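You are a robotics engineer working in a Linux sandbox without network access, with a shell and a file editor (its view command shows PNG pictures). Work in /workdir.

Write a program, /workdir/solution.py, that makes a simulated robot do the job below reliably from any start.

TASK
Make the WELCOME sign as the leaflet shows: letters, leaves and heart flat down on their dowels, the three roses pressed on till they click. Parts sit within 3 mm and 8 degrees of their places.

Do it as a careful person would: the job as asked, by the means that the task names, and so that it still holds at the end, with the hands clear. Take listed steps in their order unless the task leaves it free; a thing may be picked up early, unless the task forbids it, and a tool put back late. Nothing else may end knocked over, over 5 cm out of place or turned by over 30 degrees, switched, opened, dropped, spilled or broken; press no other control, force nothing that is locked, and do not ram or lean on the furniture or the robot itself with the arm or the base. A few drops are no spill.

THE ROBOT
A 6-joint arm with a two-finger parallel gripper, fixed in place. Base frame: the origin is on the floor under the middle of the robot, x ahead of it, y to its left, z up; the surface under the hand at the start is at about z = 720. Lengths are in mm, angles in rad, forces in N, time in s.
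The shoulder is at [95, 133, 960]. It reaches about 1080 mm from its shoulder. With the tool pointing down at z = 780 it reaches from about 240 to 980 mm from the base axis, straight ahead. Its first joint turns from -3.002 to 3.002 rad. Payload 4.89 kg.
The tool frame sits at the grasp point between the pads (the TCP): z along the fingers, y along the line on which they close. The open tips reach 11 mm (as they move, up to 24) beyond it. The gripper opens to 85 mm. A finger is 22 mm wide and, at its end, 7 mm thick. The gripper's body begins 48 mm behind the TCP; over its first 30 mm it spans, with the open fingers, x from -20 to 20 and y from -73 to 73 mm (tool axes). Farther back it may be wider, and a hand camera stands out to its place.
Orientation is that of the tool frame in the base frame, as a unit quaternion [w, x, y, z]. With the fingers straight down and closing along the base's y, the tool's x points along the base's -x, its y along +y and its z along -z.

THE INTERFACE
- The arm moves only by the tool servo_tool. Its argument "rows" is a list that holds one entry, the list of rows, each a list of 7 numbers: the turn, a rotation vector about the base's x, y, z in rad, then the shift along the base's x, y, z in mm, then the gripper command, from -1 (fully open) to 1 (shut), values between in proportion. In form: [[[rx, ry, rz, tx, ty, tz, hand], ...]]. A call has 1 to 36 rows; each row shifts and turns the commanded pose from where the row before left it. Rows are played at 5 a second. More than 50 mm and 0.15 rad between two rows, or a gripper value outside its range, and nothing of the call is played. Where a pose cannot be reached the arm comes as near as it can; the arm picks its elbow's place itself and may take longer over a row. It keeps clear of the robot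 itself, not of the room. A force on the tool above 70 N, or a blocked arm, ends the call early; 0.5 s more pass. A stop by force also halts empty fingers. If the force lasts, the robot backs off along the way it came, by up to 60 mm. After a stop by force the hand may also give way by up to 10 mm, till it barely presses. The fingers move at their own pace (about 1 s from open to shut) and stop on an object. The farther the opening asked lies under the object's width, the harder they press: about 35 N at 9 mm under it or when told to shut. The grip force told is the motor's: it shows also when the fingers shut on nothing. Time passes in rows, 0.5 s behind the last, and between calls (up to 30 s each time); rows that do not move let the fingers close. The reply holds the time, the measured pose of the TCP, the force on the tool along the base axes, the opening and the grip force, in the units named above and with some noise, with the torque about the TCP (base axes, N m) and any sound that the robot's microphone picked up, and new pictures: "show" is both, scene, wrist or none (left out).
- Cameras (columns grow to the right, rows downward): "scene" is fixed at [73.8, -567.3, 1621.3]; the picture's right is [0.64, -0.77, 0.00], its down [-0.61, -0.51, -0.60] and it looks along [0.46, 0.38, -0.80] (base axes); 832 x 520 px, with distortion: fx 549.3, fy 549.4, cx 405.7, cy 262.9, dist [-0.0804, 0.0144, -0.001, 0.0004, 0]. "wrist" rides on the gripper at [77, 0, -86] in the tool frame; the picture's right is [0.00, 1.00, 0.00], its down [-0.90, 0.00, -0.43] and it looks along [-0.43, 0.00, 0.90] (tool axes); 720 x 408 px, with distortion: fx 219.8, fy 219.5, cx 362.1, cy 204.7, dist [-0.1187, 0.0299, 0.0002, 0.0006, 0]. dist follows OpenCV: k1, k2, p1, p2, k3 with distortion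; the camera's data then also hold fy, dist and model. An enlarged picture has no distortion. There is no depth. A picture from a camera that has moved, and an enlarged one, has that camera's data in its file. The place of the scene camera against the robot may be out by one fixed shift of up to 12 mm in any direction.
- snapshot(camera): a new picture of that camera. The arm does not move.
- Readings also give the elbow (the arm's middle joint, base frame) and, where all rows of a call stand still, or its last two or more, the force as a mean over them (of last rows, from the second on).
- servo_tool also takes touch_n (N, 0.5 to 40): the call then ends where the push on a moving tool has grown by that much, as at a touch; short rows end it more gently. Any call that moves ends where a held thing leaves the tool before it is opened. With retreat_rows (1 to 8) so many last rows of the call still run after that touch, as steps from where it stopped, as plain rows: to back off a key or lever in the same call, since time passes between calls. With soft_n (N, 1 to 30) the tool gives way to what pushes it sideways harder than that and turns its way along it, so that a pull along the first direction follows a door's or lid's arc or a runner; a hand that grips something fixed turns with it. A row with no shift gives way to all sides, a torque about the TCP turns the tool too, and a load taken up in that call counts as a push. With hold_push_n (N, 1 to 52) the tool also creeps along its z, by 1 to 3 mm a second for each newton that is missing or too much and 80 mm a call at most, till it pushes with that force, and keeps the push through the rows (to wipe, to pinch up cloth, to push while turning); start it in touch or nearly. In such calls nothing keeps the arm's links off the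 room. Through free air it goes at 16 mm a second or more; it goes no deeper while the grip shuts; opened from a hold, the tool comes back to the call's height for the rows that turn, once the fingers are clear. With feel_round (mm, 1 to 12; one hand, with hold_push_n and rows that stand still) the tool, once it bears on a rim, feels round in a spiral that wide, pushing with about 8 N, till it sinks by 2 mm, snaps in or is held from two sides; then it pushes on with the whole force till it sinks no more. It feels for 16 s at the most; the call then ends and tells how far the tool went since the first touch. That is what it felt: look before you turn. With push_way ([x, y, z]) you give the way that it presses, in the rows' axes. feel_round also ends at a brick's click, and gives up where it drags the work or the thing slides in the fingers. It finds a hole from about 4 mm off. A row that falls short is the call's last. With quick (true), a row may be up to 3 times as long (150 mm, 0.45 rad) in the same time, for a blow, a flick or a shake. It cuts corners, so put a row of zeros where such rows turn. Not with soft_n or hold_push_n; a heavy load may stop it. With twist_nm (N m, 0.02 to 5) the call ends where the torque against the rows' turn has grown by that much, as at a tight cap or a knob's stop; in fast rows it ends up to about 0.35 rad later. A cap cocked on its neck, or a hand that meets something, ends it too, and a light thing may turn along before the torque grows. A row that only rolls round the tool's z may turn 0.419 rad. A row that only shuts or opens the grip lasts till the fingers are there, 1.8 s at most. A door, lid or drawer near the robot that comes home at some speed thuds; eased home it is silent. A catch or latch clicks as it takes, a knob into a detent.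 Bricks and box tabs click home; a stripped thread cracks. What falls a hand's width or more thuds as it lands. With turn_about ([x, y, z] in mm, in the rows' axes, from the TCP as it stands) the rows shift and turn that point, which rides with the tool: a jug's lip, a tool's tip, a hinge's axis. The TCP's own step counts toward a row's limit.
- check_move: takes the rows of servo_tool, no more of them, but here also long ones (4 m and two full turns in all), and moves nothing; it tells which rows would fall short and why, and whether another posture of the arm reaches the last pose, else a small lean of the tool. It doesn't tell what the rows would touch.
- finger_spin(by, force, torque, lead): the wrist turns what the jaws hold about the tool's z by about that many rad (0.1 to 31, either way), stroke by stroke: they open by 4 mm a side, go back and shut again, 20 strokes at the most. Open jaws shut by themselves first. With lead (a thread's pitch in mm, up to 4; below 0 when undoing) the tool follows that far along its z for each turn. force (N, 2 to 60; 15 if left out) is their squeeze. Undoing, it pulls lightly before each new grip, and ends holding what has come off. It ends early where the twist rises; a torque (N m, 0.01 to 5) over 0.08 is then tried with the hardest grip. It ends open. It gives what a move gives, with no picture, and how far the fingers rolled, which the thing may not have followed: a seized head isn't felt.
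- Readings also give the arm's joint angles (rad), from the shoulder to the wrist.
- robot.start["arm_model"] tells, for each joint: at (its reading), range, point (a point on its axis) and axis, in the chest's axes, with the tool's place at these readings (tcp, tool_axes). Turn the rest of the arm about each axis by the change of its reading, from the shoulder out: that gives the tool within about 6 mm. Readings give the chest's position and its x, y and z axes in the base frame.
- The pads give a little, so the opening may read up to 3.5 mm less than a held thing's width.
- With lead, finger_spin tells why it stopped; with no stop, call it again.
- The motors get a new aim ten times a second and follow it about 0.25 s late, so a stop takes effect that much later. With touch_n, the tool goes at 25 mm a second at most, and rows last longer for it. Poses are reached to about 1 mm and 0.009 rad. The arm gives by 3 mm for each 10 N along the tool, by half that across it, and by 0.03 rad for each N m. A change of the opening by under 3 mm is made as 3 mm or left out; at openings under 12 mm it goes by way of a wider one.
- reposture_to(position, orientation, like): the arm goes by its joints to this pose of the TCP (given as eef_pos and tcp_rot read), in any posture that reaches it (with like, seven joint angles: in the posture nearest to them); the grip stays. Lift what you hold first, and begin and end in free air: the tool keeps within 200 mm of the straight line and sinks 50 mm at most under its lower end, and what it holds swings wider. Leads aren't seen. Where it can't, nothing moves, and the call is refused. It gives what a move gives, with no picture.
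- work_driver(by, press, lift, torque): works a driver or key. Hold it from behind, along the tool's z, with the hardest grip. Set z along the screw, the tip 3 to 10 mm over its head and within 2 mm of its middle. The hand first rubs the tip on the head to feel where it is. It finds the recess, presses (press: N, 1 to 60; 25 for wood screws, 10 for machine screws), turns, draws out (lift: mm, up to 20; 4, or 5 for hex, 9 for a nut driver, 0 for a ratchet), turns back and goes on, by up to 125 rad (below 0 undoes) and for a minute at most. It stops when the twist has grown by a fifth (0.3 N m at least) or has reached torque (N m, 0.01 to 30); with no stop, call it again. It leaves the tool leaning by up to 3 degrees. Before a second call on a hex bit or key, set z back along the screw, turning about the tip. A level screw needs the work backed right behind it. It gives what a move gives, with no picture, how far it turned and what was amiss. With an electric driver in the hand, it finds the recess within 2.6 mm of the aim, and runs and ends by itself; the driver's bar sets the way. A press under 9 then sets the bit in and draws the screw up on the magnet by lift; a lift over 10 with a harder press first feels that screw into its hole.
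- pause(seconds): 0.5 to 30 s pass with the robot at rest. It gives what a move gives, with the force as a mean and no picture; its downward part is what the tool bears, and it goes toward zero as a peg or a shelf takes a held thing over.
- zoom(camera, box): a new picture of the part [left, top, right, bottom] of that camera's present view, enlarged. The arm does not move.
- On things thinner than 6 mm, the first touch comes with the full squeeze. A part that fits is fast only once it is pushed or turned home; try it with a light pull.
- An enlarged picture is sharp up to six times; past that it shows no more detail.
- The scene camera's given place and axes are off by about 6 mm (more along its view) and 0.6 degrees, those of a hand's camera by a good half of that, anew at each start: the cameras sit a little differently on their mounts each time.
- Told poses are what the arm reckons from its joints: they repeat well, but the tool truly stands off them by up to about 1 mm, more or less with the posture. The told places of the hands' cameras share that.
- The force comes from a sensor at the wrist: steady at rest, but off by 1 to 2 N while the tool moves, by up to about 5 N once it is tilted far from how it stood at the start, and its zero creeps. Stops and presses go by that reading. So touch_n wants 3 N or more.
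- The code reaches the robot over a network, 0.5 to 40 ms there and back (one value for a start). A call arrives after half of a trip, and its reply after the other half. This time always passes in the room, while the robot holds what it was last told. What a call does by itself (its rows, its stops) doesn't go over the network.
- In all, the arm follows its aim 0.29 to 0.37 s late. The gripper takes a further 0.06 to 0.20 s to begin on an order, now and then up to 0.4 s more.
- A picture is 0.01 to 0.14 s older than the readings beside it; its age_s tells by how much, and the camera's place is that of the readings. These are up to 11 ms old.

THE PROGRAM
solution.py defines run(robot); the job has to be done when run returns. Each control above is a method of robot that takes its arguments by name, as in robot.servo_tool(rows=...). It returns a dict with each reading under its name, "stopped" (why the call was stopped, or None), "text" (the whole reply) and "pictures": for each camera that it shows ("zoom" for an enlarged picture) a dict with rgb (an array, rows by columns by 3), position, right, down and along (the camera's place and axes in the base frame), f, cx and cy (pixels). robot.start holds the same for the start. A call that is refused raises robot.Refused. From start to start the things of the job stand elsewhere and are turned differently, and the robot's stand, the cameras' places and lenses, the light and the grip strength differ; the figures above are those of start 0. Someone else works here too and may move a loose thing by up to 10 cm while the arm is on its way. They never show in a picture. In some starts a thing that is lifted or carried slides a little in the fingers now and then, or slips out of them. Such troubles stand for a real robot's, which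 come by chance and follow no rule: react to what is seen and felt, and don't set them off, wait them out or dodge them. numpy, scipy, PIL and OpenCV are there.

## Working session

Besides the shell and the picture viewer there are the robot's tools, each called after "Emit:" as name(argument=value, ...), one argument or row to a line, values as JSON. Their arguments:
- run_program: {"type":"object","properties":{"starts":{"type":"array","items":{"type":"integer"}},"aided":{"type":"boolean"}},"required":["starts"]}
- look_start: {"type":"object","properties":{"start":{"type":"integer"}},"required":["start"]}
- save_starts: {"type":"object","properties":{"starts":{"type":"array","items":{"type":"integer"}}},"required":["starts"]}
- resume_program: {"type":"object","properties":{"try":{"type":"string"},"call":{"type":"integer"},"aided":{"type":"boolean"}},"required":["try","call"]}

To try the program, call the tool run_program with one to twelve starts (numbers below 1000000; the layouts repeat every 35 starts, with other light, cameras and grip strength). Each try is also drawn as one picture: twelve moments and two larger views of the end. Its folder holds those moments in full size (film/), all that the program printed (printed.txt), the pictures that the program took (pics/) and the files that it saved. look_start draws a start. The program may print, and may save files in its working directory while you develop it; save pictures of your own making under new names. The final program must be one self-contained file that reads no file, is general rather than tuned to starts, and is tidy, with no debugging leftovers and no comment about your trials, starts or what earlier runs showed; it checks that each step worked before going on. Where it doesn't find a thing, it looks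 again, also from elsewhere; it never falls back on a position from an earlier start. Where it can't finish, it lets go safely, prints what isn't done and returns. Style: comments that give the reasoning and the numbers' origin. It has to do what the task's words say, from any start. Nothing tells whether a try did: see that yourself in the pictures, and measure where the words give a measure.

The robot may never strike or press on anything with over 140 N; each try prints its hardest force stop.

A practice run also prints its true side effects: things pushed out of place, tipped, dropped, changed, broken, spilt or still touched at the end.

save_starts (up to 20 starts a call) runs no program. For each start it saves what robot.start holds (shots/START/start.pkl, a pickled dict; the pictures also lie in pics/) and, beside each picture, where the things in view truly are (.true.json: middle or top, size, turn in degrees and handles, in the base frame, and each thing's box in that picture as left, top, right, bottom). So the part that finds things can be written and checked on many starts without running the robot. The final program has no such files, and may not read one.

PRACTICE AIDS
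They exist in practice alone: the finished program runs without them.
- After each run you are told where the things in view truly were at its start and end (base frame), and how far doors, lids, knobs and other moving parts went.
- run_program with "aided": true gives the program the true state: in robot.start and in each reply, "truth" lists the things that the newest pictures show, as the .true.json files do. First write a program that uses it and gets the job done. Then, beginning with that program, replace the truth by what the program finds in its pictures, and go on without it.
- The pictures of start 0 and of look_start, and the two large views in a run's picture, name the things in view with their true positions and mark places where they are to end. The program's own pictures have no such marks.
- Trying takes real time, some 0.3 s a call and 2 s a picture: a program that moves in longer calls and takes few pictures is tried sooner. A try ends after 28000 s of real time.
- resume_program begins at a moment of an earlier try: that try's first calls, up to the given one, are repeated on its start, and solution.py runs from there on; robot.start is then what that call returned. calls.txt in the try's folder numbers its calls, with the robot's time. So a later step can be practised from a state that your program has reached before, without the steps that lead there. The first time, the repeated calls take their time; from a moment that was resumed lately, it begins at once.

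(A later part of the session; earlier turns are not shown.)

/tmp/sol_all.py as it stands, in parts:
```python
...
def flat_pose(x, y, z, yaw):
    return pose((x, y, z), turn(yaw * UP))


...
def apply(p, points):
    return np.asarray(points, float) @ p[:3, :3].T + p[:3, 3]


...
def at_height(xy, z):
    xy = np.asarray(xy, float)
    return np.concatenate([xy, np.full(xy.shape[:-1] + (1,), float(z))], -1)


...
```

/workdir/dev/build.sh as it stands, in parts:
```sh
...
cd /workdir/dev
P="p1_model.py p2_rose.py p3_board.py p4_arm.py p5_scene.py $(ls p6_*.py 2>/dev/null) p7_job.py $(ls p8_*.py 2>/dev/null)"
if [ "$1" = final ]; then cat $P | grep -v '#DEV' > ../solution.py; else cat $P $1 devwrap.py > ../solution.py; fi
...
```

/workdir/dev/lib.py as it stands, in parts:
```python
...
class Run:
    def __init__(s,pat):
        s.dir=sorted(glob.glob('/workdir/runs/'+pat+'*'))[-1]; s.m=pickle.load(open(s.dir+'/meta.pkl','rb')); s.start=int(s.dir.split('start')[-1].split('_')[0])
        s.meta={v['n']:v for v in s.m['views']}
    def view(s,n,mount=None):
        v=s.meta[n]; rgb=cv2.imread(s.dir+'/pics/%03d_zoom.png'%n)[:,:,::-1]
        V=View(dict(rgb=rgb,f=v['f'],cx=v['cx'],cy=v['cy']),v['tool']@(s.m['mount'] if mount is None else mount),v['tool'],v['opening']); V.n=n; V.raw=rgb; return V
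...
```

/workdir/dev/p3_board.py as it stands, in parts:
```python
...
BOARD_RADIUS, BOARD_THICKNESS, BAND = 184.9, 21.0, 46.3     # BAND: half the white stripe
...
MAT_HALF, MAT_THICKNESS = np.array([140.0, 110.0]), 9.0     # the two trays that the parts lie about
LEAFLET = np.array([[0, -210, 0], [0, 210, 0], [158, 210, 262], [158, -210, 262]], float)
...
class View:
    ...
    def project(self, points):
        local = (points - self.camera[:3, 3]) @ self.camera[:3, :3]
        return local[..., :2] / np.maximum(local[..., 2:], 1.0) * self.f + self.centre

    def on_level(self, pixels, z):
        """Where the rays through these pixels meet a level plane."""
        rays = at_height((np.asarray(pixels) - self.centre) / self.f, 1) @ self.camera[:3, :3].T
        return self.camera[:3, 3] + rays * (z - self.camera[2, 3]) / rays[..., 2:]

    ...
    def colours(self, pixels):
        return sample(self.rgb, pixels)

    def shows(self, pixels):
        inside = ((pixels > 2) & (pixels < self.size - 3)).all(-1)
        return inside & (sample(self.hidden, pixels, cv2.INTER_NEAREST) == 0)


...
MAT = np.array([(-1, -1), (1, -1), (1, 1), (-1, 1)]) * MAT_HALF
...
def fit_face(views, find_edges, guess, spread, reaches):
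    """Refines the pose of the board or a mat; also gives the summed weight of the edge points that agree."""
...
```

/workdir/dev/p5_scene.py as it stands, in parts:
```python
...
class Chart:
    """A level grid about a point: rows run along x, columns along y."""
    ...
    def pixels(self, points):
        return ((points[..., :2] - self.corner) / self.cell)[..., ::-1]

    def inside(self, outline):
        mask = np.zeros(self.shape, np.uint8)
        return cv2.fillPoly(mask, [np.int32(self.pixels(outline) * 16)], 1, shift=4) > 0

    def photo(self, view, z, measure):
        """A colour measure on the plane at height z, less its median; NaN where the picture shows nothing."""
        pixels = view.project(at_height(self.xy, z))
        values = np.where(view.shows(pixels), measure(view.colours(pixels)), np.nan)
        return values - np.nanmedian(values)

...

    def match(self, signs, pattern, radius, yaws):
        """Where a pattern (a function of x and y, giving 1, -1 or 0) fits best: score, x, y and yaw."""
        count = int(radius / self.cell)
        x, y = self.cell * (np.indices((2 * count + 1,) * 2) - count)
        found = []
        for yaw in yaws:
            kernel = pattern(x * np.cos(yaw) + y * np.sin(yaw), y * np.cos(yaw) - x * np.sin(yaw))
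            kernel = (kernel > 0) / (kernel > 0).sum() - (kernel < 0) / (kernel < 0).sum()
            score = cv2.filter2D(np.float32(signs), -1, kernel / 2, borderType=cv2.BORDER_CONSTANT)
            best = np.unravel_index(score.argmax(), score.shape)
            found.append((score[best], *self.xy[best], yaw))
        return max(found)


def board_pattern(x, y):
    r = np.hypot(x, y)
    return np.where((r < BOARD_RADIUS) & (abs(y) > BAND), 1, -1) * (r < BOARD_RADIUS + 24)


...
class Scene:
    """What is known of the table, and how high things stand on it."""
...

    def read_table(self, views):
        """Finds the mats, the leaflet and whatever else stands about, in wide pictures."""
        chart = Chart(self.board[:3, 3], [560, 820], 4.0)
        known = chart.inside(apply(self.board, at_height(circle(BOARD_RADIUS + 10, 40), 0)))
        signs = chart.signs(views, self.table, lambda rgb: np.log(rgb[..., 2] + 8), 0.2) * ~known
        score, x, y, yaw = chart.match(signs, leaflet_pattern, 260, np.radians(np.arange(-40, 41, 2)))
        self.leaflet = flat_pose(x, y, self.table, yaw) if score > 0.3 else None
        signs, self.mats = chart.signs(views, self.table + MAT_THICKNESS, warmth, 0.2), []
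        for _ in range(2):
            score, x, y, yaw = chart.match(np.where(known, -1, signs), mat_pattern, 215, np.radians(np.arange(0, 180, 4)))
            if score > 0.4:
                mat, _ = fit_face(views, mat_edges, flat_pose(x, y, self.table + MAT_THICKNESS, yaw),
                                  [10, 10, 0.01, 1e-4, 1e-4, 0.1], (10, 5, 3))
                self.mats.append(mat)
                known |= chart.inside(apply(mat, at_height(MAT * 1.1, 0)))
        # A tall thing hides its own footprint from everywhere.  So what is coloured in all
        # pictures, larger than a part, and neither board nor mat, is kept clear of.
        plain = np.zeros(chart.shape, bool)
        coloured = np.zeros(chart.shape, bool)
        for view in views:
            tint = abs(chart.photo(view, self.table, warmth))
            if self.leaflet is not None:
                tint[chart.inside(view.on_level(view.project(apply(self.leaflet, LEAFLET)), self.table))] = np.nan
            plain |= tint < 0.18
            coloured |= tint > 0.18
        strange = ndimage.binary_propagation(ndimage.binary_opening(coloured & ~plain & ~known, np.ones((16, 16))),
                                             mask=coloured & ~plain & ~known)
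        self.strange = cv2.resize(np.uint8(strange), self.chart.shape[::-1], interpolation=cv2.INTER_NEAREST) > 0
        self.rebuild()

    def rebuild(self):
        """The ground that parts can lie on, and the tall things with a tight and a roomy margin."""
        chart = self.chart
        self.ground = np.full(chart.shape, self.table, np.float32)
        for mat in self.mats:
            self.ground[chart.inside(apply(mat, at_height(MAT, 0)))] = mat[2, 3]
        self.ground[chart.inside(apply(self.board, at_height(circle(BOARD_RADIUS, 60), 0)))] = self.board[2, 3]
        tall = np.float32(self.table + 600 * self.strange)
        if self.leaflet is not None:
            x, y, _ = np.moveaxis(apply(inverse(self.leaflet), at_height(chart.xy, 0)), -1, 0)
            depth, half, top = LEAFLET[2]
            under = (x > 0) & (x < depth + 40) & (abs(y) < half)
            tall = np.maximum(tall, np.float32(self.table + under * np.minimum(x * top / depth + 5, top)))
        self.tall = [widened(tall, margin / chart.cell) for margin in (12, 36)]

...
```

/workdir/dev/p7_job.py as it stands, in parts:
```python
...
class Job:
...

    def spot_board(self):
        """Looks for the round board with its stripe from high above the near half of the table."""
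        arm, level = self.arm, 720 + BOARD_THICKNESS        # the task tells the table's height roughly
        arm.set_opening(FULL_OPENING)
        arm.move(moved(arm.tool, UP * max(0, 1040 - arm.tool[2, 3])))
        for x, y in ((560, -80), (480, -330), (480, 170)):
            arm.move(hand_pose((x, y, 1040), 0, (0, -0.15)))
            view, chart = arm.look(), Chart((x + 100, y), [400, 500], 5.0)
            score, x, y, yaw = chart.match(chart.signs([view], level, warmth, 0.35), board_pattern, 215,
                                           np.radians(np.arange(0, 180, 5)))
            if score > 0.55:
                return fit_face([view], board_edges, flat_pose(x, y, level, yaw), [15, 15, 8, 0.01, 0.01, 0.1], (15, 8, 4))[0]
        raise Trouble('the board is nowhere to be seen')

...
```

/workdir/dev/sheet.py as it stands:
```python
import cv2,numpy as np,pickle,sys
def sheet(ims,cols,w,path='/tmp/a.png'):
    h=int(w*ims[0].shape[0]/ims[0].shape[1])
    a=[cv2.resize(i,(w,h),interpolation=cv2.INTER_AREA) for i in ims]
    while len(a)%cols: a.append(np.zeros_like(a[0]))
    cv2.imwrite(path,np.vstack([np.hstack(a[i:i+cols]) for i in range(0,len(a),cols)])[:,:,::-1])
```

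Emit:
run_program(
  starts=[1,2,3,5,8,11],
)

```text
start 1: the program ran to its end; ended at 39 s after 31 calls; force stops 0; side effects: none; picture: runs/006_start1/film.png
truly, at the start (base frame, mm): round sign board middle [724.0, -169.0, 735.0], turned -90.0 degrees; wooden letter w middle [695.0, 96.0, 736.0], turned -96.0 degrees; wooden letter e middle [580.0, 90.0, 736.0], turned 14.0 degrees; wooden letter l middle [536.0, 190.0, 733.0], turned -119.0 degrees; wooden letter c middle [780.0, 136.0, 736.0], turned -59.0 degrees; wooden letter o middle [824.0, 298.0, 732.0], turned 117.0 degrees; wooden letter m middle [973.0, 150.0, 727.0], turned -127.0 degrees; wooden letter e middle [887.0, 63.0, 727.0], turned -125.0 degrees; wooden leaf middle [923.0, -427.0, 726.0], turned -76.0 degrees; wooden leaf middle [777.0, -532.0, 735.0], turned -173.0 degrees; wooden leaf middle [850.0, -536.0, 733.0], turned 107.0 degrees; wooden leaf middle [705.0, -417.0, 735.0], turned -91.0 degrees; wooden leaf middle [736.0, -589.0, 735.0], turned 55.0 degrees; wooden leaf middle [587.0, -558.0, 735.0], turned 19.0 degrees; wooden heart middle [697.0, 169.0, 735.0], turned -93.0 degrees; large rose middle [705.0, -490.0, 742.0], turned 0.0 degrees
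truly, at the end (base frame, mm): round sign board middle [724.0, -169.0, 735.0], turned -90.0 degrees; wooden letter w middle [695.0, 96.0, 736.0], turned -96.0 degrees; wooden letter e middle [580.0, 90.0, 736.0], turned 14.0 degrees; wooden letter l middle [536.0, 190.0, 733.0], turned -119.0 degrees; wooden letter c middle [780.0, 136.0, 736.0], turned -59.0 degrees; wooden letter o middle [824.0, 298.0, 732.0], turned 117.0 degrees; wooden letter m middle [973.0, 150.0, 727.0], turned -127.0 degrees; wooden letter e middle [887.0, 63.0, 727.0], turned -125.0 degrees; wooden leaf middle [923.0, -427.0, 726.0], turned -76.0 degrees; wooden leaf middle [777.0, -532.0, 735.0], turned -173.0 degrees; wooden leaf middle [850.0, -536.0, 733.0], turned 107.0 degrees; wooden leaf middle [705.0, -417.0, 735.0], turned -91.0 degrees; wooden leaf middle [736.0, -589.0, 735.0], turned 55.0 degrees; wooden leaf middle [587.0, -558.0, 735.0], turned 19.0 degrees; wooden heart middle [697.0, 169.0, 735.0], turned -93.0 degrees; large rose middle [705.0, -490.0, 742.0], turned 0.0 degrees
calibration [np.float64(784.9999999999999), np.float64(5144.9)] [ 723.95 -168.75  740.72] -89.63255171076912 0.13488758337897025 [ 2.03  2.37 -3.05]
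mats [(array([695.2, 168.2]), np.float64(-0.6)), (array([ 704.2, -490.8]), np.float64(-0.0))] leaflet (array([ 975.94750608, -172.74854278]), np.float64(10.0))
real time 47 cpu 7 calls 31 pictures 19 clock 39.3

start 2: the program ran to its end; ended at 40 s after 31 calls; force stops 0; side effects: none; picture: runs/006_start2/film.png
truly, at the start (base frame, mm): round sign board middle [640.0, -165.0, 735.0], turned -90.0 degrees; wooden letter w middle [598.0, 101.0, 736.0], turned -96.0 degrees; wooden letter e middle [633.0, 246.0, 736.0], turned 120.0 degrees; wooden letter l middle [523.0, 131.0, 736.0], turned 6.0 degrees; wooden letter c middle [466.0, 199.0, 736.0], turned 101.0 degrees; wooden letter o middle [516.0, 273.0, 736.0], turned 53.0 degrees; wooden letter m middle [747.0, 83.0, 734.0], turned -116.0 degrees; wooden letter e middle [764.0, 226.0, 732.0], turned 64.0 degrees; wooden leaf middle [747.0, -426.0, 733.0], turned -41.0 degrees; wooden leaf middle [548.0, -395.0, 735.0], turned -19.0 degrees; wooden leaf middle [798.0, -562.0, 726.0], turned 68.0 degrees; wooden leaf middle [602.0, -418.0, 735.0], turned -97.0 degrees; wooden leaf middle [482.0, -601.0, 732.0], turned 124.0 degrees; wooden leaf middle [480.0, -506.0, 735.0], turned 12.0 degrees; wooden heart middle [600.0, 174.0, 735.0], turned -93.0 degrees; large rose middle [601.0, -503.0, 742.0], turned 78.0 degrees
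truly, at the end (base frame, mm): round sign board middle [640.0, -165.0, 735.0], turned -90.0 degrees; wooden letter w middle [598.0, 101.0, 736.0], turned -96.0 degrees; wooden letter e middle [633.0, 246.0, 736.0], turned 120.0 degrees; wooden letter l middle [523.0, 131.0, 736.0], turned 6.0 degrees; wooden letter c middle [466.0, 199.0, 736.0], turned 101.0 degrees; wooden letter o middle [516.0, 273.0, 736.0], turned 53.0 degrees; wooden letter m middle [747.0, 83.0, 734.0], turned -116.0 degrees; wooden letter e middle [764.0, 226.0, 732.0], turned 64.0 degrees; wooden leaf middle [747.0, -426.0, 733.0], turned -41.0 degrees; wooden leaf middle [548.0, -395.0, 735.0], turned -19.0 degrees; wooden leaf middle [798.0, -562.0, 726.0], turned 68.0 degrees; wooden leaf middle [602.0, -418.0, 735.0], turned -97.0 degrees; wooden heart middle [600.0, 174.0, 735.0], turned -93.0 degrees; large rose middle [601.0, -503.0, 742.0], turned 78.0 degrees; small rose middle [741.0, -504.0, 738.0], turned -84.0 degrees; letter board middle [599.0, 174.0, 724.0], turned -91.0 degrees
calibration [np.float64(890.9), np.float64(5614.5)] [ 639.92 -165.4   741.41] -90.05136978213586 0.16209815440788097 [-0.77  2.33 -4.14]
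mats [(array([ 593.2, -491.3]), np.float64(173.7)), (array([599. , 173.3]), np.float64(-0.7))] leaflet (array([ 855.92127324, -153.3989492 ]), np.float64(0.0))
real time 44 cpu 6 calls 31 pictures 19 clock 39.5

start 3: the program ran to its end; ended at 37 s after 31 calls; force stops 0; side effects: none; picture: runs/006_start3/film.png
truly, at the start (base frame, mm): round sign board middle [790.0, -15.0, 735.0], turned -90.0 degrees; wooden letter w middle [755.0, 237.0, 736.0], turned -95.0 degrees; wooden letter e middle [884.0, 275.0, 736.0], turned -103.0 degrees; wooden letter l middle [584.0, 328.0, 727.0], turned 21.0 degrees; wooden letter c middle [978.0, 292.0, 727.0], turned 141.0 degrees; wooden letter o middle [652.0, 217.0, 736.0], turned -9.0 degrees; wooden letter m middle [757.0, 432.0, 733.0], turned -167.0 degrees; wooden letter e middle [680.0, 359.0, 736.0], turned 1.0 degrees; wooden leaf middle [873.0, -233.0, 735.0], turned 173.0 degrees; wooden leaf middle [620.0, -334.0, 735.0], turned 109.0 degrees; wooden leaf middle [903.0, -373.0, 731.0], turned 105.0 degrees; wooden leaf middle [806.0, -275.0, 735.0], turned -131.0 degrees; wooden leaf middle [642.0, -430.0, 735.0], turned 177.0 degrees; wooden leaf middle [712.0, -529.0, 726.0], turned -127.0 degrees; wooden heart middle [756.0, 310.0, 735.0], turned -92.0 degrees; large rose middle [755.0, -340.0, 742.0], turned 0.0 degrees
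truly, at the end (base frame, mm): round sign board middle [790.0, -15.0, 735.0], turned -90.0 degrees; wooden letter w middle [755.0, 237.0, 736.0], turned -95.0 degrees; wooden letter e middle [884.0, 275.0, 736.0], turned -103.0 degrees; wooden letter l middle [584.0, 328.0, 727.0], turned 21.0 degrees; wooden letter c middle [978.0, 292.0, 727.0], turned 141.0 degrees; wooden letter o middle [652.0, 217.0, 736.0], turned -9.0 degrees; wooden letter m middle [757.0, 432.0, 733.0], turned -167.0 degrees; wooden letter e middle [680.0, 359.0, 736.0], turned 1.0 degrees; wooden leaf middle [873.0, -233.0, 735.0], turned 173.0 degrees; wooden leaf middle [620.0, -334.0, 735.0], turned 109.0 degrees; wooden leaf middle [903.0, -373.0, 731.0], turned 105.0 degrees; wooden leaf middle [806.0, -275.0, 735.0], turned -131.0 degrees; wooden leaf middle [642.0, -430.0, 735.0], turned 177.0 degrees; wooden leaf middle [712.0, -529.0, 726.0], turned -127.0 degrees; wooden heart middle [756.0, 310.0, 735.0], turned -92.0 degrees; large rose middle [755.0, -340.0, 742.0], turned 0.0 degrees
calibration [np.float64(938.0), np.float64(5723.0)] [789.95 -14.64 740.67] -89.87149218885207 0.06987583746847519 [-0.51  0.38 -3.78]
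mats [(array([ 754.8, -340.4]), np.float64(-0.1)), (array([754.1, 309.7]), np.float64(0.2))] leaflet (array([1021.95440707,   13.35890462]), np.float64(0.0))
real time 40 cpu 6 calls 31 pictures 19 clock 36.6

start 5: the program ran to its end; ended at 39 s after 31 calls; force stops 0; side effects: none; picture: runs/006_start5/film.png
truly, at the start (base frame, mm): round sign board middle [714.0, -61.0, 735.0], turned -89.0 degrees; wooden letter w middle [705.0, 187.0, 736.0], turned -95.0 degrees; wooden letter e middle [542.0, 199.0, 727.0], turned 3.0 degrees; wooden letter l middle [943.0, 330.0, 727.0], turned 84.0 degrees; wooden letter c middle [900.0, 184.0, 727.0], turned 136.0 degrees; wooden letter o middle [786.0, 364.0, 736.0], turned -121.0 degrees; wooden letter m middle [661.0, 374.0, 735.0], turned 138.0 degrees; wooden letter e middle [778.0, 193.0, 736.0], turned 98.0 degrees; wooden leaf middle [784.0, -288.0, 735.0], turned 154.0 degrees; wooden leaf middle [586.0, -568.0, 726.0], turned -87.0 degrees; wooden leaf middle [661.0, -470.0, 735.0], turned -177.0 degrees; wooden leaf middle [689.0, -321.0, 735.0], turned -110.0 degrees; wooden leaf middle [602.0, -420.0, 735.0], turned -86.0 degrees; wooden leaf middle [559.0, -345.0, 732.0], turned -101.0 degrees; wooden heart middle [706.0, 260.0, 735.0], turned -92.0 degrees; large rose middle [705.0, -390.0, 742.0], turned 0.0 degrees
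truly, at the end (base frame, mm): round sign board middle [714.0, -61.0, 735.0], turned -89.0 degrees; wooden letter w middle [705.0, 187.0, 736.0], turned -95.0 degrees; wooden letter e middle [542.0, 199.0, 727.0], turned 3.0 degrees; wooden letter l middle [943.0, 330.0, 727.0], turned 84.0 degrees; wooden letter c middle [900.0, 184.0, 727.0], turned 136.0 degrees; wooden letter o middle [786.0, 364.0, 736.0], turned -121.0 degrees; wooden letter m middle [661.0, 374.0, 735.0], turned 138.0 degrees; wooden letter e middle [778.0, 193.0, 736.0], turned 98.0 degrees; wooden leaf middle [586.0, -568.0, 726.0], turned -87.0 degrees; wooden leaf middle [661.0, -470.0, 735.0], turned -177.0 degrees; wooden leaf middle [689.0, -321.0, 735.0], turned -110.0 degrees; wooden leaf middle [602.0, -420.0, 735.0], turned -86.0 degrees; wooden leaf middle [559.0, -345.0, 732.0], turned -101.0 degrees; wooden heart middle [706.0, 260.0, 735.0], turned -92.0 degrees; large rose middle [705.0, -390.0, 742.0], turned 0.0 degrees; small rose middle [538.0, -472.0, 732.0], turned 39.0 degrees
calibration [np.float64(889.1), np.float64(5582.799999999999)] [713.71 -61.62 740.84] -88.76084620839681 0.1070202764812711 [ 2.56 -2.07 -0.26]
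mats [(array([ 704.5, -390.7]), np.float64(-0.1)), (array([704.6, 259.5]), np.float64(0.0))] leaflet (array([505.71410431, -45.61504286]), np.float64(0.0))
real time 41 cpu 6 calls 31 pictures 19 clock 39.4

start 8: the program ran to its end; ended at 39 s after 31 calls; force stops 0; side effects: none; picture: runs/006_start8/film.png
truly, at the start (base frame, mm): round sign board middle [727.0, -53.0, 735.0], turned -90.0 degrees; wooden letter w middle [722.0, 188.0, 736.0], turned 74.0 degrees; wooden letter e middle [982.0, 279.0, 727.0], turned -46.0 degrees; wooden letter l middle [662.0, 393.0, 733.0], turned -50.0 degrees; wooden letter c middle [603.0, 257.0, 736.0], turned 123.0 degrees; wooden letter o middle [615.0, 187.0, 736.0], turned -89.0 degrees; wooden letter m middle [825.0, 276.0, 736.0], turned -24.0 degrees; wooden letter e middle [746.0, 382.0, 733.0], turned -2.0 degrees; wooden leaf middle [792.0, -294.0, 735.0], turned -114.0 degrees; wooden leaf middle [553.0, -308.0, 732.0], turned -138.0 degrees; wooden leaf middle [907.0, -389.0, 726.0], turned 87.0 degrees; wooden leaf middle [705.0, -317.0, 735.0], turned -91.0 degrees; wooden leaf middle [660.0, -479.0, 735.0], turned -150.0 degrees; wooden leaf middle [580.0, -573.0, 726.0], turned -83.0 degrees; wooden heart middle [719.0, 264.0, 735.0], turned -173.0 degrees; large rose middle [755.0, -363.0, 742.0], turned 89.0 degrees
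truly, at the end (base frame, mm): round sign board middle [727.0, -53.0, 735.0], turned -90.0 degrees; wooden letter w middle [722.0, 188.0, 736.0], turned 74.0 degrees; wooden letter e middle [982.0, 279.0, 727.0], turned -46.0 degrees; wooden letter l middle [662.0, 393.0, 733.0], turned -50.0 degrees; wooden letter c middle [603.0, 257.0, 736.0], turned 123.0 degrees; wooden letter o middle [615.0, 187.0, 736.0], turned -89.0 degrees; wooden letter m middle [825.0, 276.0, 736.0], turned -24.0 degrees; wooden letter e middle [746.0, 382.0, 733.0], turned -2.0 degrees; wooden leaf middle [792.0, -294.0, 735.0], turned -114.0 degrees; wooden leaf middle [553.0, -308.0, 732.0], turned -138.0 degrees; wooden leaf middle [907.0, -389.0, 726.0], turned 87.0 degrees; wooden leaf middle [705.0, -317.0, 735.0], turned -91.0 degrees; wooden leaf middle [660.0, -479.0, 735.0], turned -150.0 degrees; wooden leaf middle [580.0, -573.0, 726.0], turned -83.0 degrees; wooden heart middle [719.0, 264.0, 735.0], turned -173.0 degrees; large rose middle [755.0, -363.0, 742.0], turned 89.0 degrees
calibration [np.float64(957.3), np.float64(5708.9)] [727.17 -53.34 740.88] -89.62190557901275 0.13707826405451232 [-1.36  0.46 -2.73]
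mats [(array([ 705.5, -390.9]), np.float64(0.0)), (array([703.3, 259. ]), np.float64(0.0))] leaflet (array([963.17145287, -85.33989689]), np.float64(-8.0))
real time 45 cpu 7 calls 31 pictures 19 clock 39.3

start 11: the program ran to its end; ended at 41 s after 31 calls; force stops 0; side effects: none; picture: runs/006_start11/film.png
truly, at the start (base frame, mm): round sign board middle [790.0, -15.0, 735.0], turned -90.0 degrees; wooden letter w middle [755.0, 237.0, 736.0], turned -95.0 degrees; wooden letter e middle [889.0, 411.0, 736.0], turned 30.0 degrees; wooden letter l middle [820.0, 363.0, 736.0], turned 12.0 degrees; wooden letter c middle [764.0, 451.0, 727.0], turned -73.0 degrees; wooden letter o middle [626.0, 375.0, 736.0], turned -25.0 degrees; wooden letter m middle [755.0, 383.0, 736.0], turned -93.0 degrees; wooden letter e middle [879.0, 211.0, 736.0], turned -65.0 degrees; wooden leaf middle [897.0, -238.0, 735.0], turned 4.0 degrees; wooden leaf middle [966.0, -344.0, 726.0], turned -176.0 degrees; wooden leaf middle [621.0, -466.0, 731.0], turned -137.0 degrees; wooden leaf middle [755.0, -267.0, 735.0], turned -91.0 degrees; wooden leaf middle [889.0, -430.0, 735.0], turned -95.0 degrees; wooden leaf middle [749.0, -495.0, 726.0], turned 121.0 degrees; wooden heart middle [756.0, 310.0, 735.0], turned -92.0 degrees; large rose middle [792.0, -333.0, 742.0], turned -1.0 degrees
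truly, at the end (base frame, mm): round sign board middle [790.0, -15.0, 735.0], turned -90.0 degrees; wooden letter w middle [755.0, 237.0, 736.0], turned -95.0 degrees; wooden letter e middle [889.0, 411.0, 736.0], turned 30.0 degrees; wooden letter l middle [820.0, 363.0, 736.0], turned 12.0 degrees; wooden letter c middle [764.0, 451.0, 727.0], turned -73.0 degrees; wooden letter o middle [626.0, 375.0, 736.0], turned -25.0 degrees; wooden letter m middle [755.0, 383.0, 736.0], turned -93.0 degrees; wooden letter e middle [879.0, 211.0, 736.0], turned -65.0 degrees; wooden leaf middle [897.0, -238.0, 735.0], turned 4.0 degrees; wooden leaf middle [966.0, -344.0, 726.0], turned -176.0 degrees; wooden leaf middle [621.0, -466.0, 731.0], turned -137.0 degrees; wooden leaf middle [755.0, -267.0, 735.0], turned -91.0 degrees; wooden leaf middle [889.0, -430.0, 735.0], turned -95.0 degrees; wooden leaf middle [749.0, -495.0, 726.0], turned 121.0 degrees; wooden heart middle [756.0, 310.0, 735.0], turned -92.0 degrees; large rose middle [792.0, -333.0, 742.0], turned -1.0 degrees
calibration [np.float64(948.1999999999998), np.float64(5691.5)] [789.45 -14.32 741.43] -89.15076572450026 0.23278435122229704 [ 0.86 -0.7   1.21]
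mats [(array([ 758.3, -340.5]), np.float64(0.0)), (array([749.5, 309.4]), np.float64(0.3))] leaflet (array([1021.45124978,   13.67639595]), np.float64(-2.0))
real time 45 cpu 6 calls 31 pictures 19 clock 40.9
```

```bash
cd /workdir/dev; cat > t5.py <<'E'
from lib import *
ims=[]
for d in sorted(glob.glob('/workdir/runs/006_*')):
    r=Run(os.path.basename(d)); 
    wide=[r.view(n) for n,v in r.meta.items() if v['f']<260 and v['tag']!='spot_board']
    sc=Scene(r.m['board']); sc.read_table(wide)
    ch=Chart(sc.board[:3,3],[560,820],4.0)
    signs=ch.signs(wide,sc.table,lambda rgb:np.log(rgb[...,2]+8),0.3)
    im=np.repeat(np.uint8(127+120*signs)[...,None],3,2)
    st=cv2.resize(np.uint8(sc.strange),ch.shape[::-1],interpolation=cv2.INTER_NEAREST)>0
    im[st]=(200,50,50)
    if sc.leaflet is not None: cv2.polylines(im,[np.int32(ch.pixels(apply(sc.leaflet,LEAFLET)))],True,(0,255,0))
    for m in sc.mats: cv2.polylines(im,[np.int32(ch.pixels(apply(m,at_height(MAT,0))))],True,(0,200,255))
    ims.append(im[::-1,::-1])
sheet(ims,3,620)
E
python3 t5.py
```

```text
[ WARN:0@0.348] global loadsave.cpp:275 findDecoder imread_('/workdir/runs/006_start11/pics/010_zoom.png'): can't open/read file: check file path/integrity
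Traceback (most recent call last):
  File "/workdir/dev/t5.py", line 5, in <module>
    wide=[r.view(n) for n,v in r.meta.items() if v['f']<260 and v['tag']!='spot_board']
          ~~~~~~^^^
  File "/workdir/dev/lib.py", line 12, in view
    v=s.meta[n]; rgb=cv2.imread(s.dir+'/pics/%03d_zoom.png'%n)[:,:,::-1]
                     ~~~~~~~~~~~~~~~~~~~~~~~~~~~~~~~~~~~~~~~~~^^^^^^^^^^
TypeError: 'NoneType' object is not subscriptable
```

View /tmp/a.png

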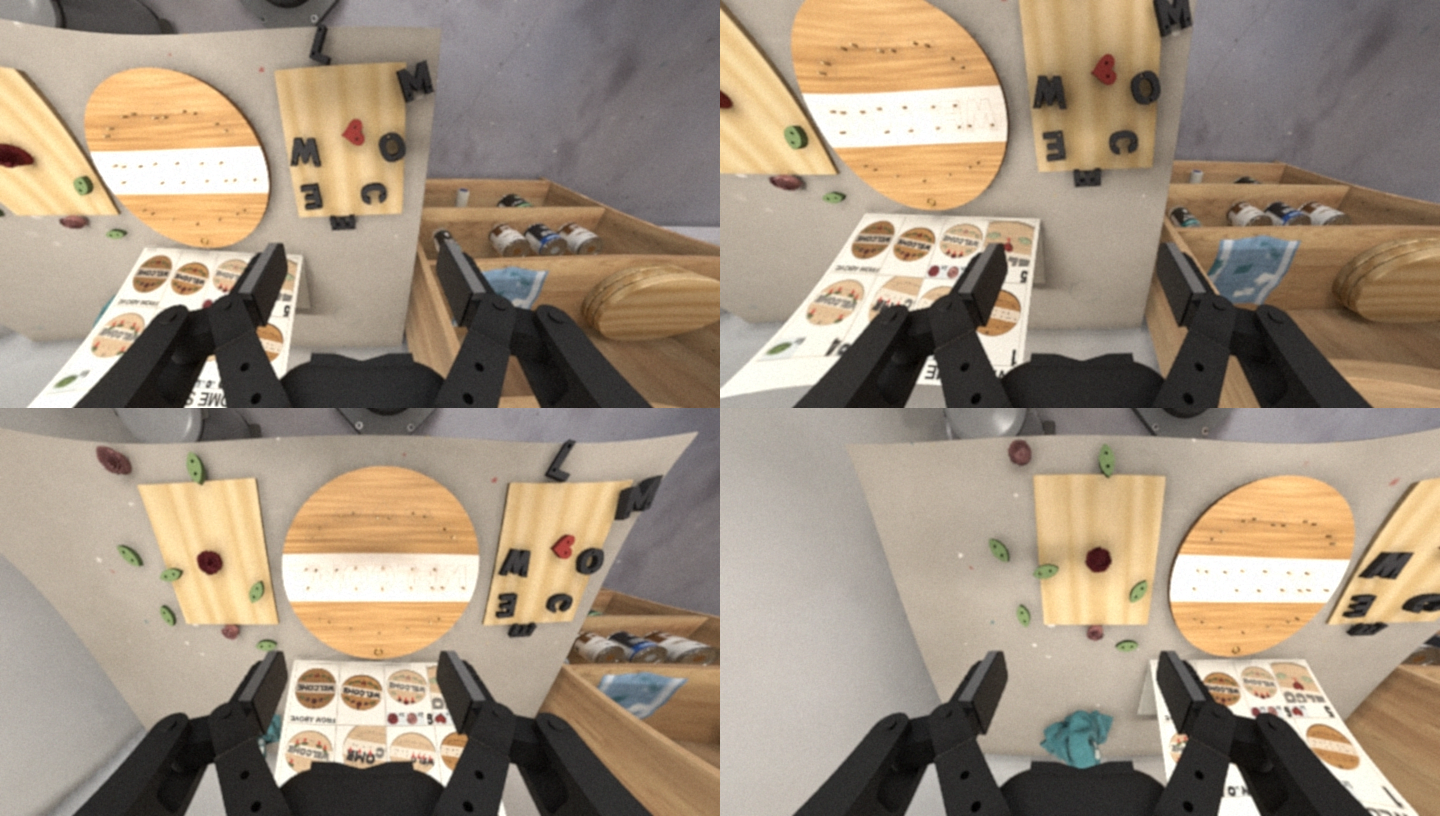

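```bash
cd /workdir/runs; for d in 006*; do echo $d $(ls $d) $(ls $d/pics | wc -l); done; ls 006_start1/pics | head -50 | tr '\n' ' '; cat 006_start1/calls.txt | head -12; du -sh .; df -h /workdir | tail -1
```

```text
006_start1 calls.txt film film.png meta.pkl pics printed.txt solution.py 42
006_start11 calls.txt film film.png meta.pkl pics printed.txt solution.py 42
006_start2 calls.txt film film.png meta.pkl pics printed.txt solution.py 42
006_start3 calls.txt film film.png meta.pkl pics printed.txt solution.py 42
006_start5 calls.txt film film.png meta.pkl pics printed.txt solution.py 42
006_start8 calls.txt film film.png meta.pkl pics printed.txt solution.py 42
000_scene.json 000_scene.png 000_wrist.json 000_wrist.png 005_zoom.json 005_zoom.png 007_zoom.json 007_zoom.png 008_zoom.json 008_zoom.png 011_zoom.json 011_zoom.png 012_zoom.json 012_zoom.png 014_zoom.json 014_zoom.png 015_zoom.json 015_zoom.png 018_zoom.json 018_zoom.png 019_zoom.json 019_zoom.png 021_zoom.json 021_zoom.png 022_zoom.json 022_zoom.png 025_zoom.json 025_zoom.png 026_zoom.json 026_zoom.png 028_zoom.json 028_zoom.png 029_zoom.json 029_zoom.png 032_zoom.json 032_zoom.png 033_zoom.json 033_zoom.png 035_zoom.json 035_zoom.png 036_zoom.json 036_zoom.png 1 1.3 s servo_tool
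2 2.8 s servo_tool
3 5.7 s servo_tool
4 5.7 s zoom
5 7.9 s servo_tool
6 7.9 s zoom
7 8.0 s zoom
8 11.5 s servo_tool
9 11.5 s zoom
10 11.5 s zoom
11 15.0 s servo_tool
12 15.1 s zoom
276M	.
/dev/vda        252G  1.7G   80G   3% /
```

```bash
cd /workdir/dev; python3 - <<'E'
s=open('lib.py').read()
s=s.replace("s.meta={v['n']:v for v in s.m['views']}","s.meta={v['n']:v for v in s.m['views']}; fs=sorted(glob.glob(s.dir+'/pics/*_zoom.png'),key=lambda f:int(os.path.basename(f).split('_')[0])); s.files=dict(zip(list(s.meta)[::-1],fs[::-1]))")
s=s.replace("cv2.imread(s.dir+'/pics/%03d_zoom.png'%n)","cv2.imread(s.files[n])")
s=s.replace("'/workdir/runs/'+pat+'*'","'/workdir/runs/'+pat")
open('lib.py','w').write(s)
E
python3 t5.py
```

```text
(no output)
```

View /tmp/a.png

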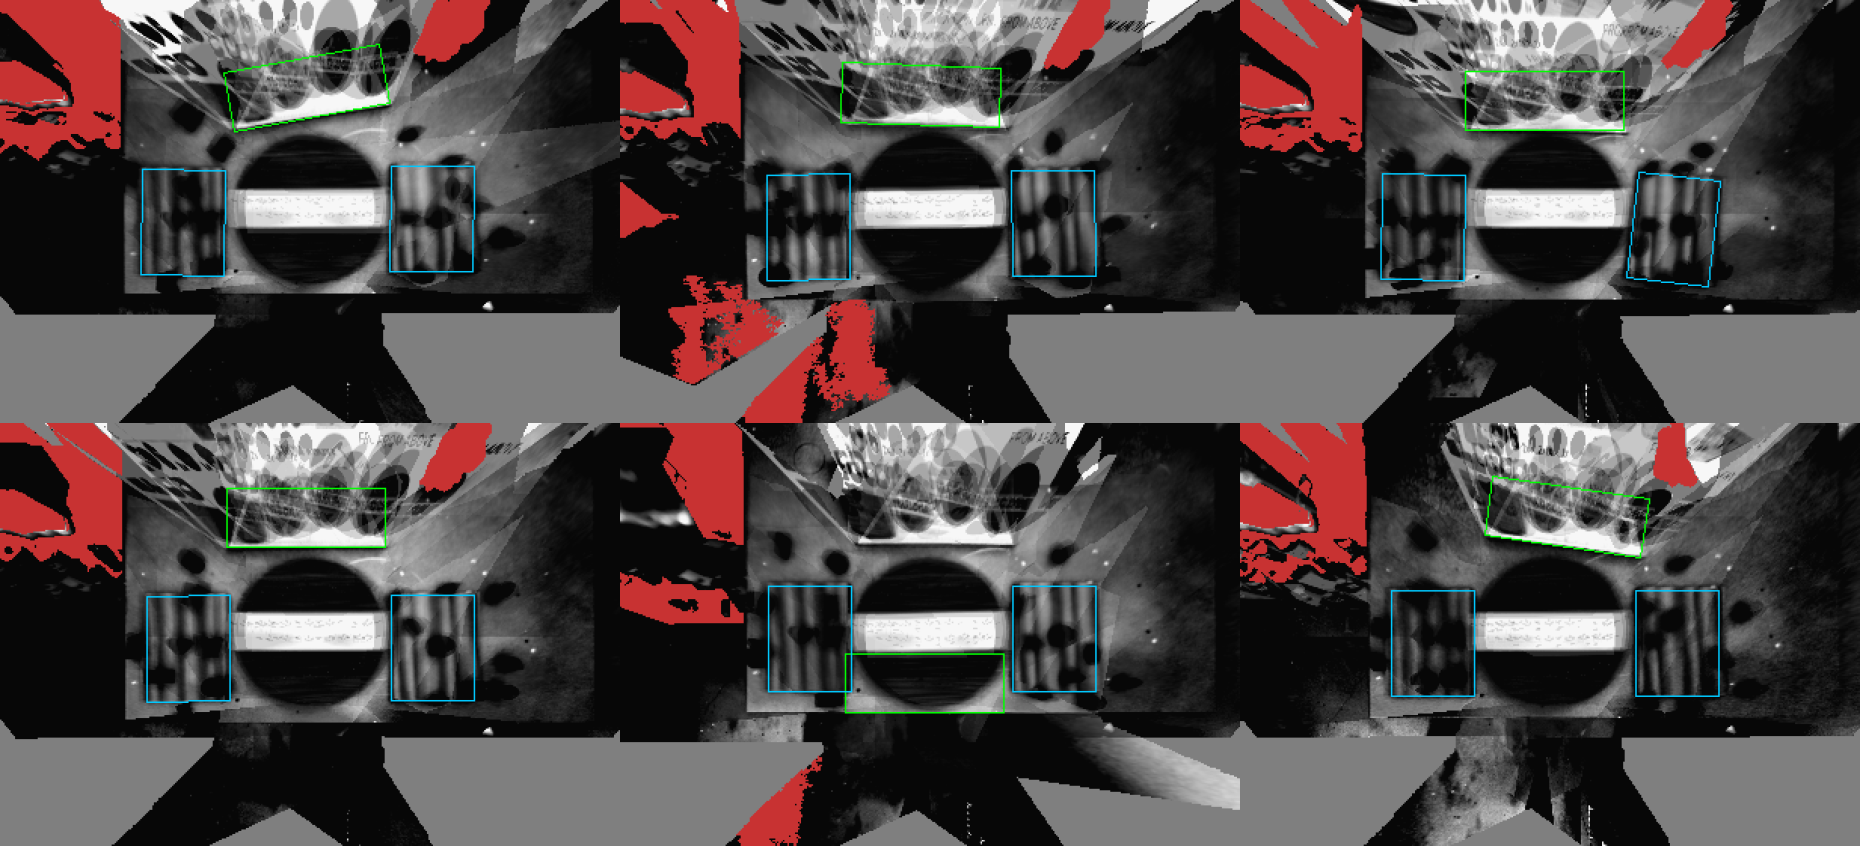

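```bash
cd /workdir/dev; python3 - <<'E'
s=open('p5_scene.py').read()
a=s.index("    def photo(self"); b=s.index("    def match(self")
s=s[:a]+'''    def photo(self, view, z, measure, plain=...):
        """A colour measure on a level plane, less its median over the plain cells; NaN where unseen."""
        pixels = view.project(at_height(self.xy, z))
        values = np.where(view.shows(pixels), measure(view.colours(pixels)), np.nan)
        return values - (np.nanmedian(values[plain]) if np.isfinite(values[plain]).any() else np.nan)

    def signs(self, views, z, measure, full, plain=...):
        """From -1 where the measure is plain to 1 where it is `full` above that; 0 where unseen."""
        photos = np.array([2 * (self.photo(view, z, measure, plain) / full).clip(0, 1) - 1 for view in views])
        return np.nansum(photos, 0) / np.maximum(1, np.isfinite(photos).sum(0))

'''+s[b:]
a=s.index("    def read_table(self"); b=s.index("    def rebuild(self")
s=s[:a]+'''    def read_table(self, views):
        """Finds the mats, the leaflet and whatever else stands about, in wide pictures."""
        chart = Chart(self.board[:3, 3], [560, 820], 4.0)
        offset = chart.xy - self.board[:2, 3]
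        beyond = np.linalg.norm(offset, axis=-1) - BOARD_RADIUS
        known, plain = beyond < 8, abs(beyond - 18) < 10        # the bare table round the board sets the colours
        signs = chart.signs(views, self.table, lambda rgb: np.log(rgb[..., 2] + 8), 0.25, plain)
        signs[known | (offset[..., 0] < 0)] = -1                # the leaflet faces the robot across the board
        score, x, y, yaw = chart.match(signs, leaflet_pattern, 260, np.radians(np.arange(-40, 41, 2)))
        self.leaflet = flat_pose(x, y, self.table, yaw) if score > 0.3 else None
        level, self.mats = self.table + MAT_THICKNESS, []
        signs = chart.signs(views, level, warmth, 0.2, plain)
        for _ in range(2):
            score, x, y, yaw = chart.match(np.where(known, -1, signs), mat_pattern, 215, np.radians(np.arange(0, 180, 4)))
            if score > 0.4:
                self.mats.append(fit_face(views, mat_edges, flat_pose(x, y, level, yaw), ON_A_LEVEL, (10, 5, 3))[0])
                known |= chart.inside(apply(self.mats[-1], at_height(MAT * 1.1, 0)))
        # A tall thing hides its own footprint from everywhere.  So what is strongly coloured in all
        # pictures, larger than a part, and neither board nor mat, is kept clear of.
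        coloured = np.zeros(chart.shape, bool)
        for view in views:
            tint = abs(chart.photo(view, self.table, warmth, plain) + 0.12)     # floors and shadows are bluish
            if self.leaflet is not None:
                tint[chart.inside(view.on_level(view.project(apply(self.leaflet, LEAFLET)), self.table))] = np.nan
            known |= tint < 0.28
            coloured |= tint > 0.28
        coloured &= ~known
        strange = ndimage.binary_propagation(ndimage.binary_opening(coloured, np.ones((15, 15))), mask=coloured)
        self.strange = cv2.resize(np.uint8(strange), self.chart.shape[::-1], interpolation=cv2.INTER_NEAREST) > 0
        self.rebuild()

'''+s[b:]
s=s.replace("def board_pattern(x, y):","ON_A_LEVEL = [10, 10, 0.01, 1e-4, 1e-4, 0.1]        # the spread of a pose that can only slide and turn\n\n\ndef board_pattern(x, y):")
open('p5_scene.py','w').write(s)
E
sed -i 's/signs=ch.signs(wide,sc.table,lambda rgb:np.log(rgb\[...,2\]+8),0.3)/signs=ch.signs(wide,sc.table,warmth,0.6)/' t5.py; python3 t5.py
cat > t6.py <<'E'
from lib import *
ims=[]
for s in (1,5,11):
    r=Run(f'006_start{s}')
    ims+=[r.view(n).raw for n,v in r.meta.items() if v['f']>260 and v['tag']=='run']
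sheet(ims,4,480,'/tmp/b.png')
E
python3 t6.py
```

```text
(no output)
```

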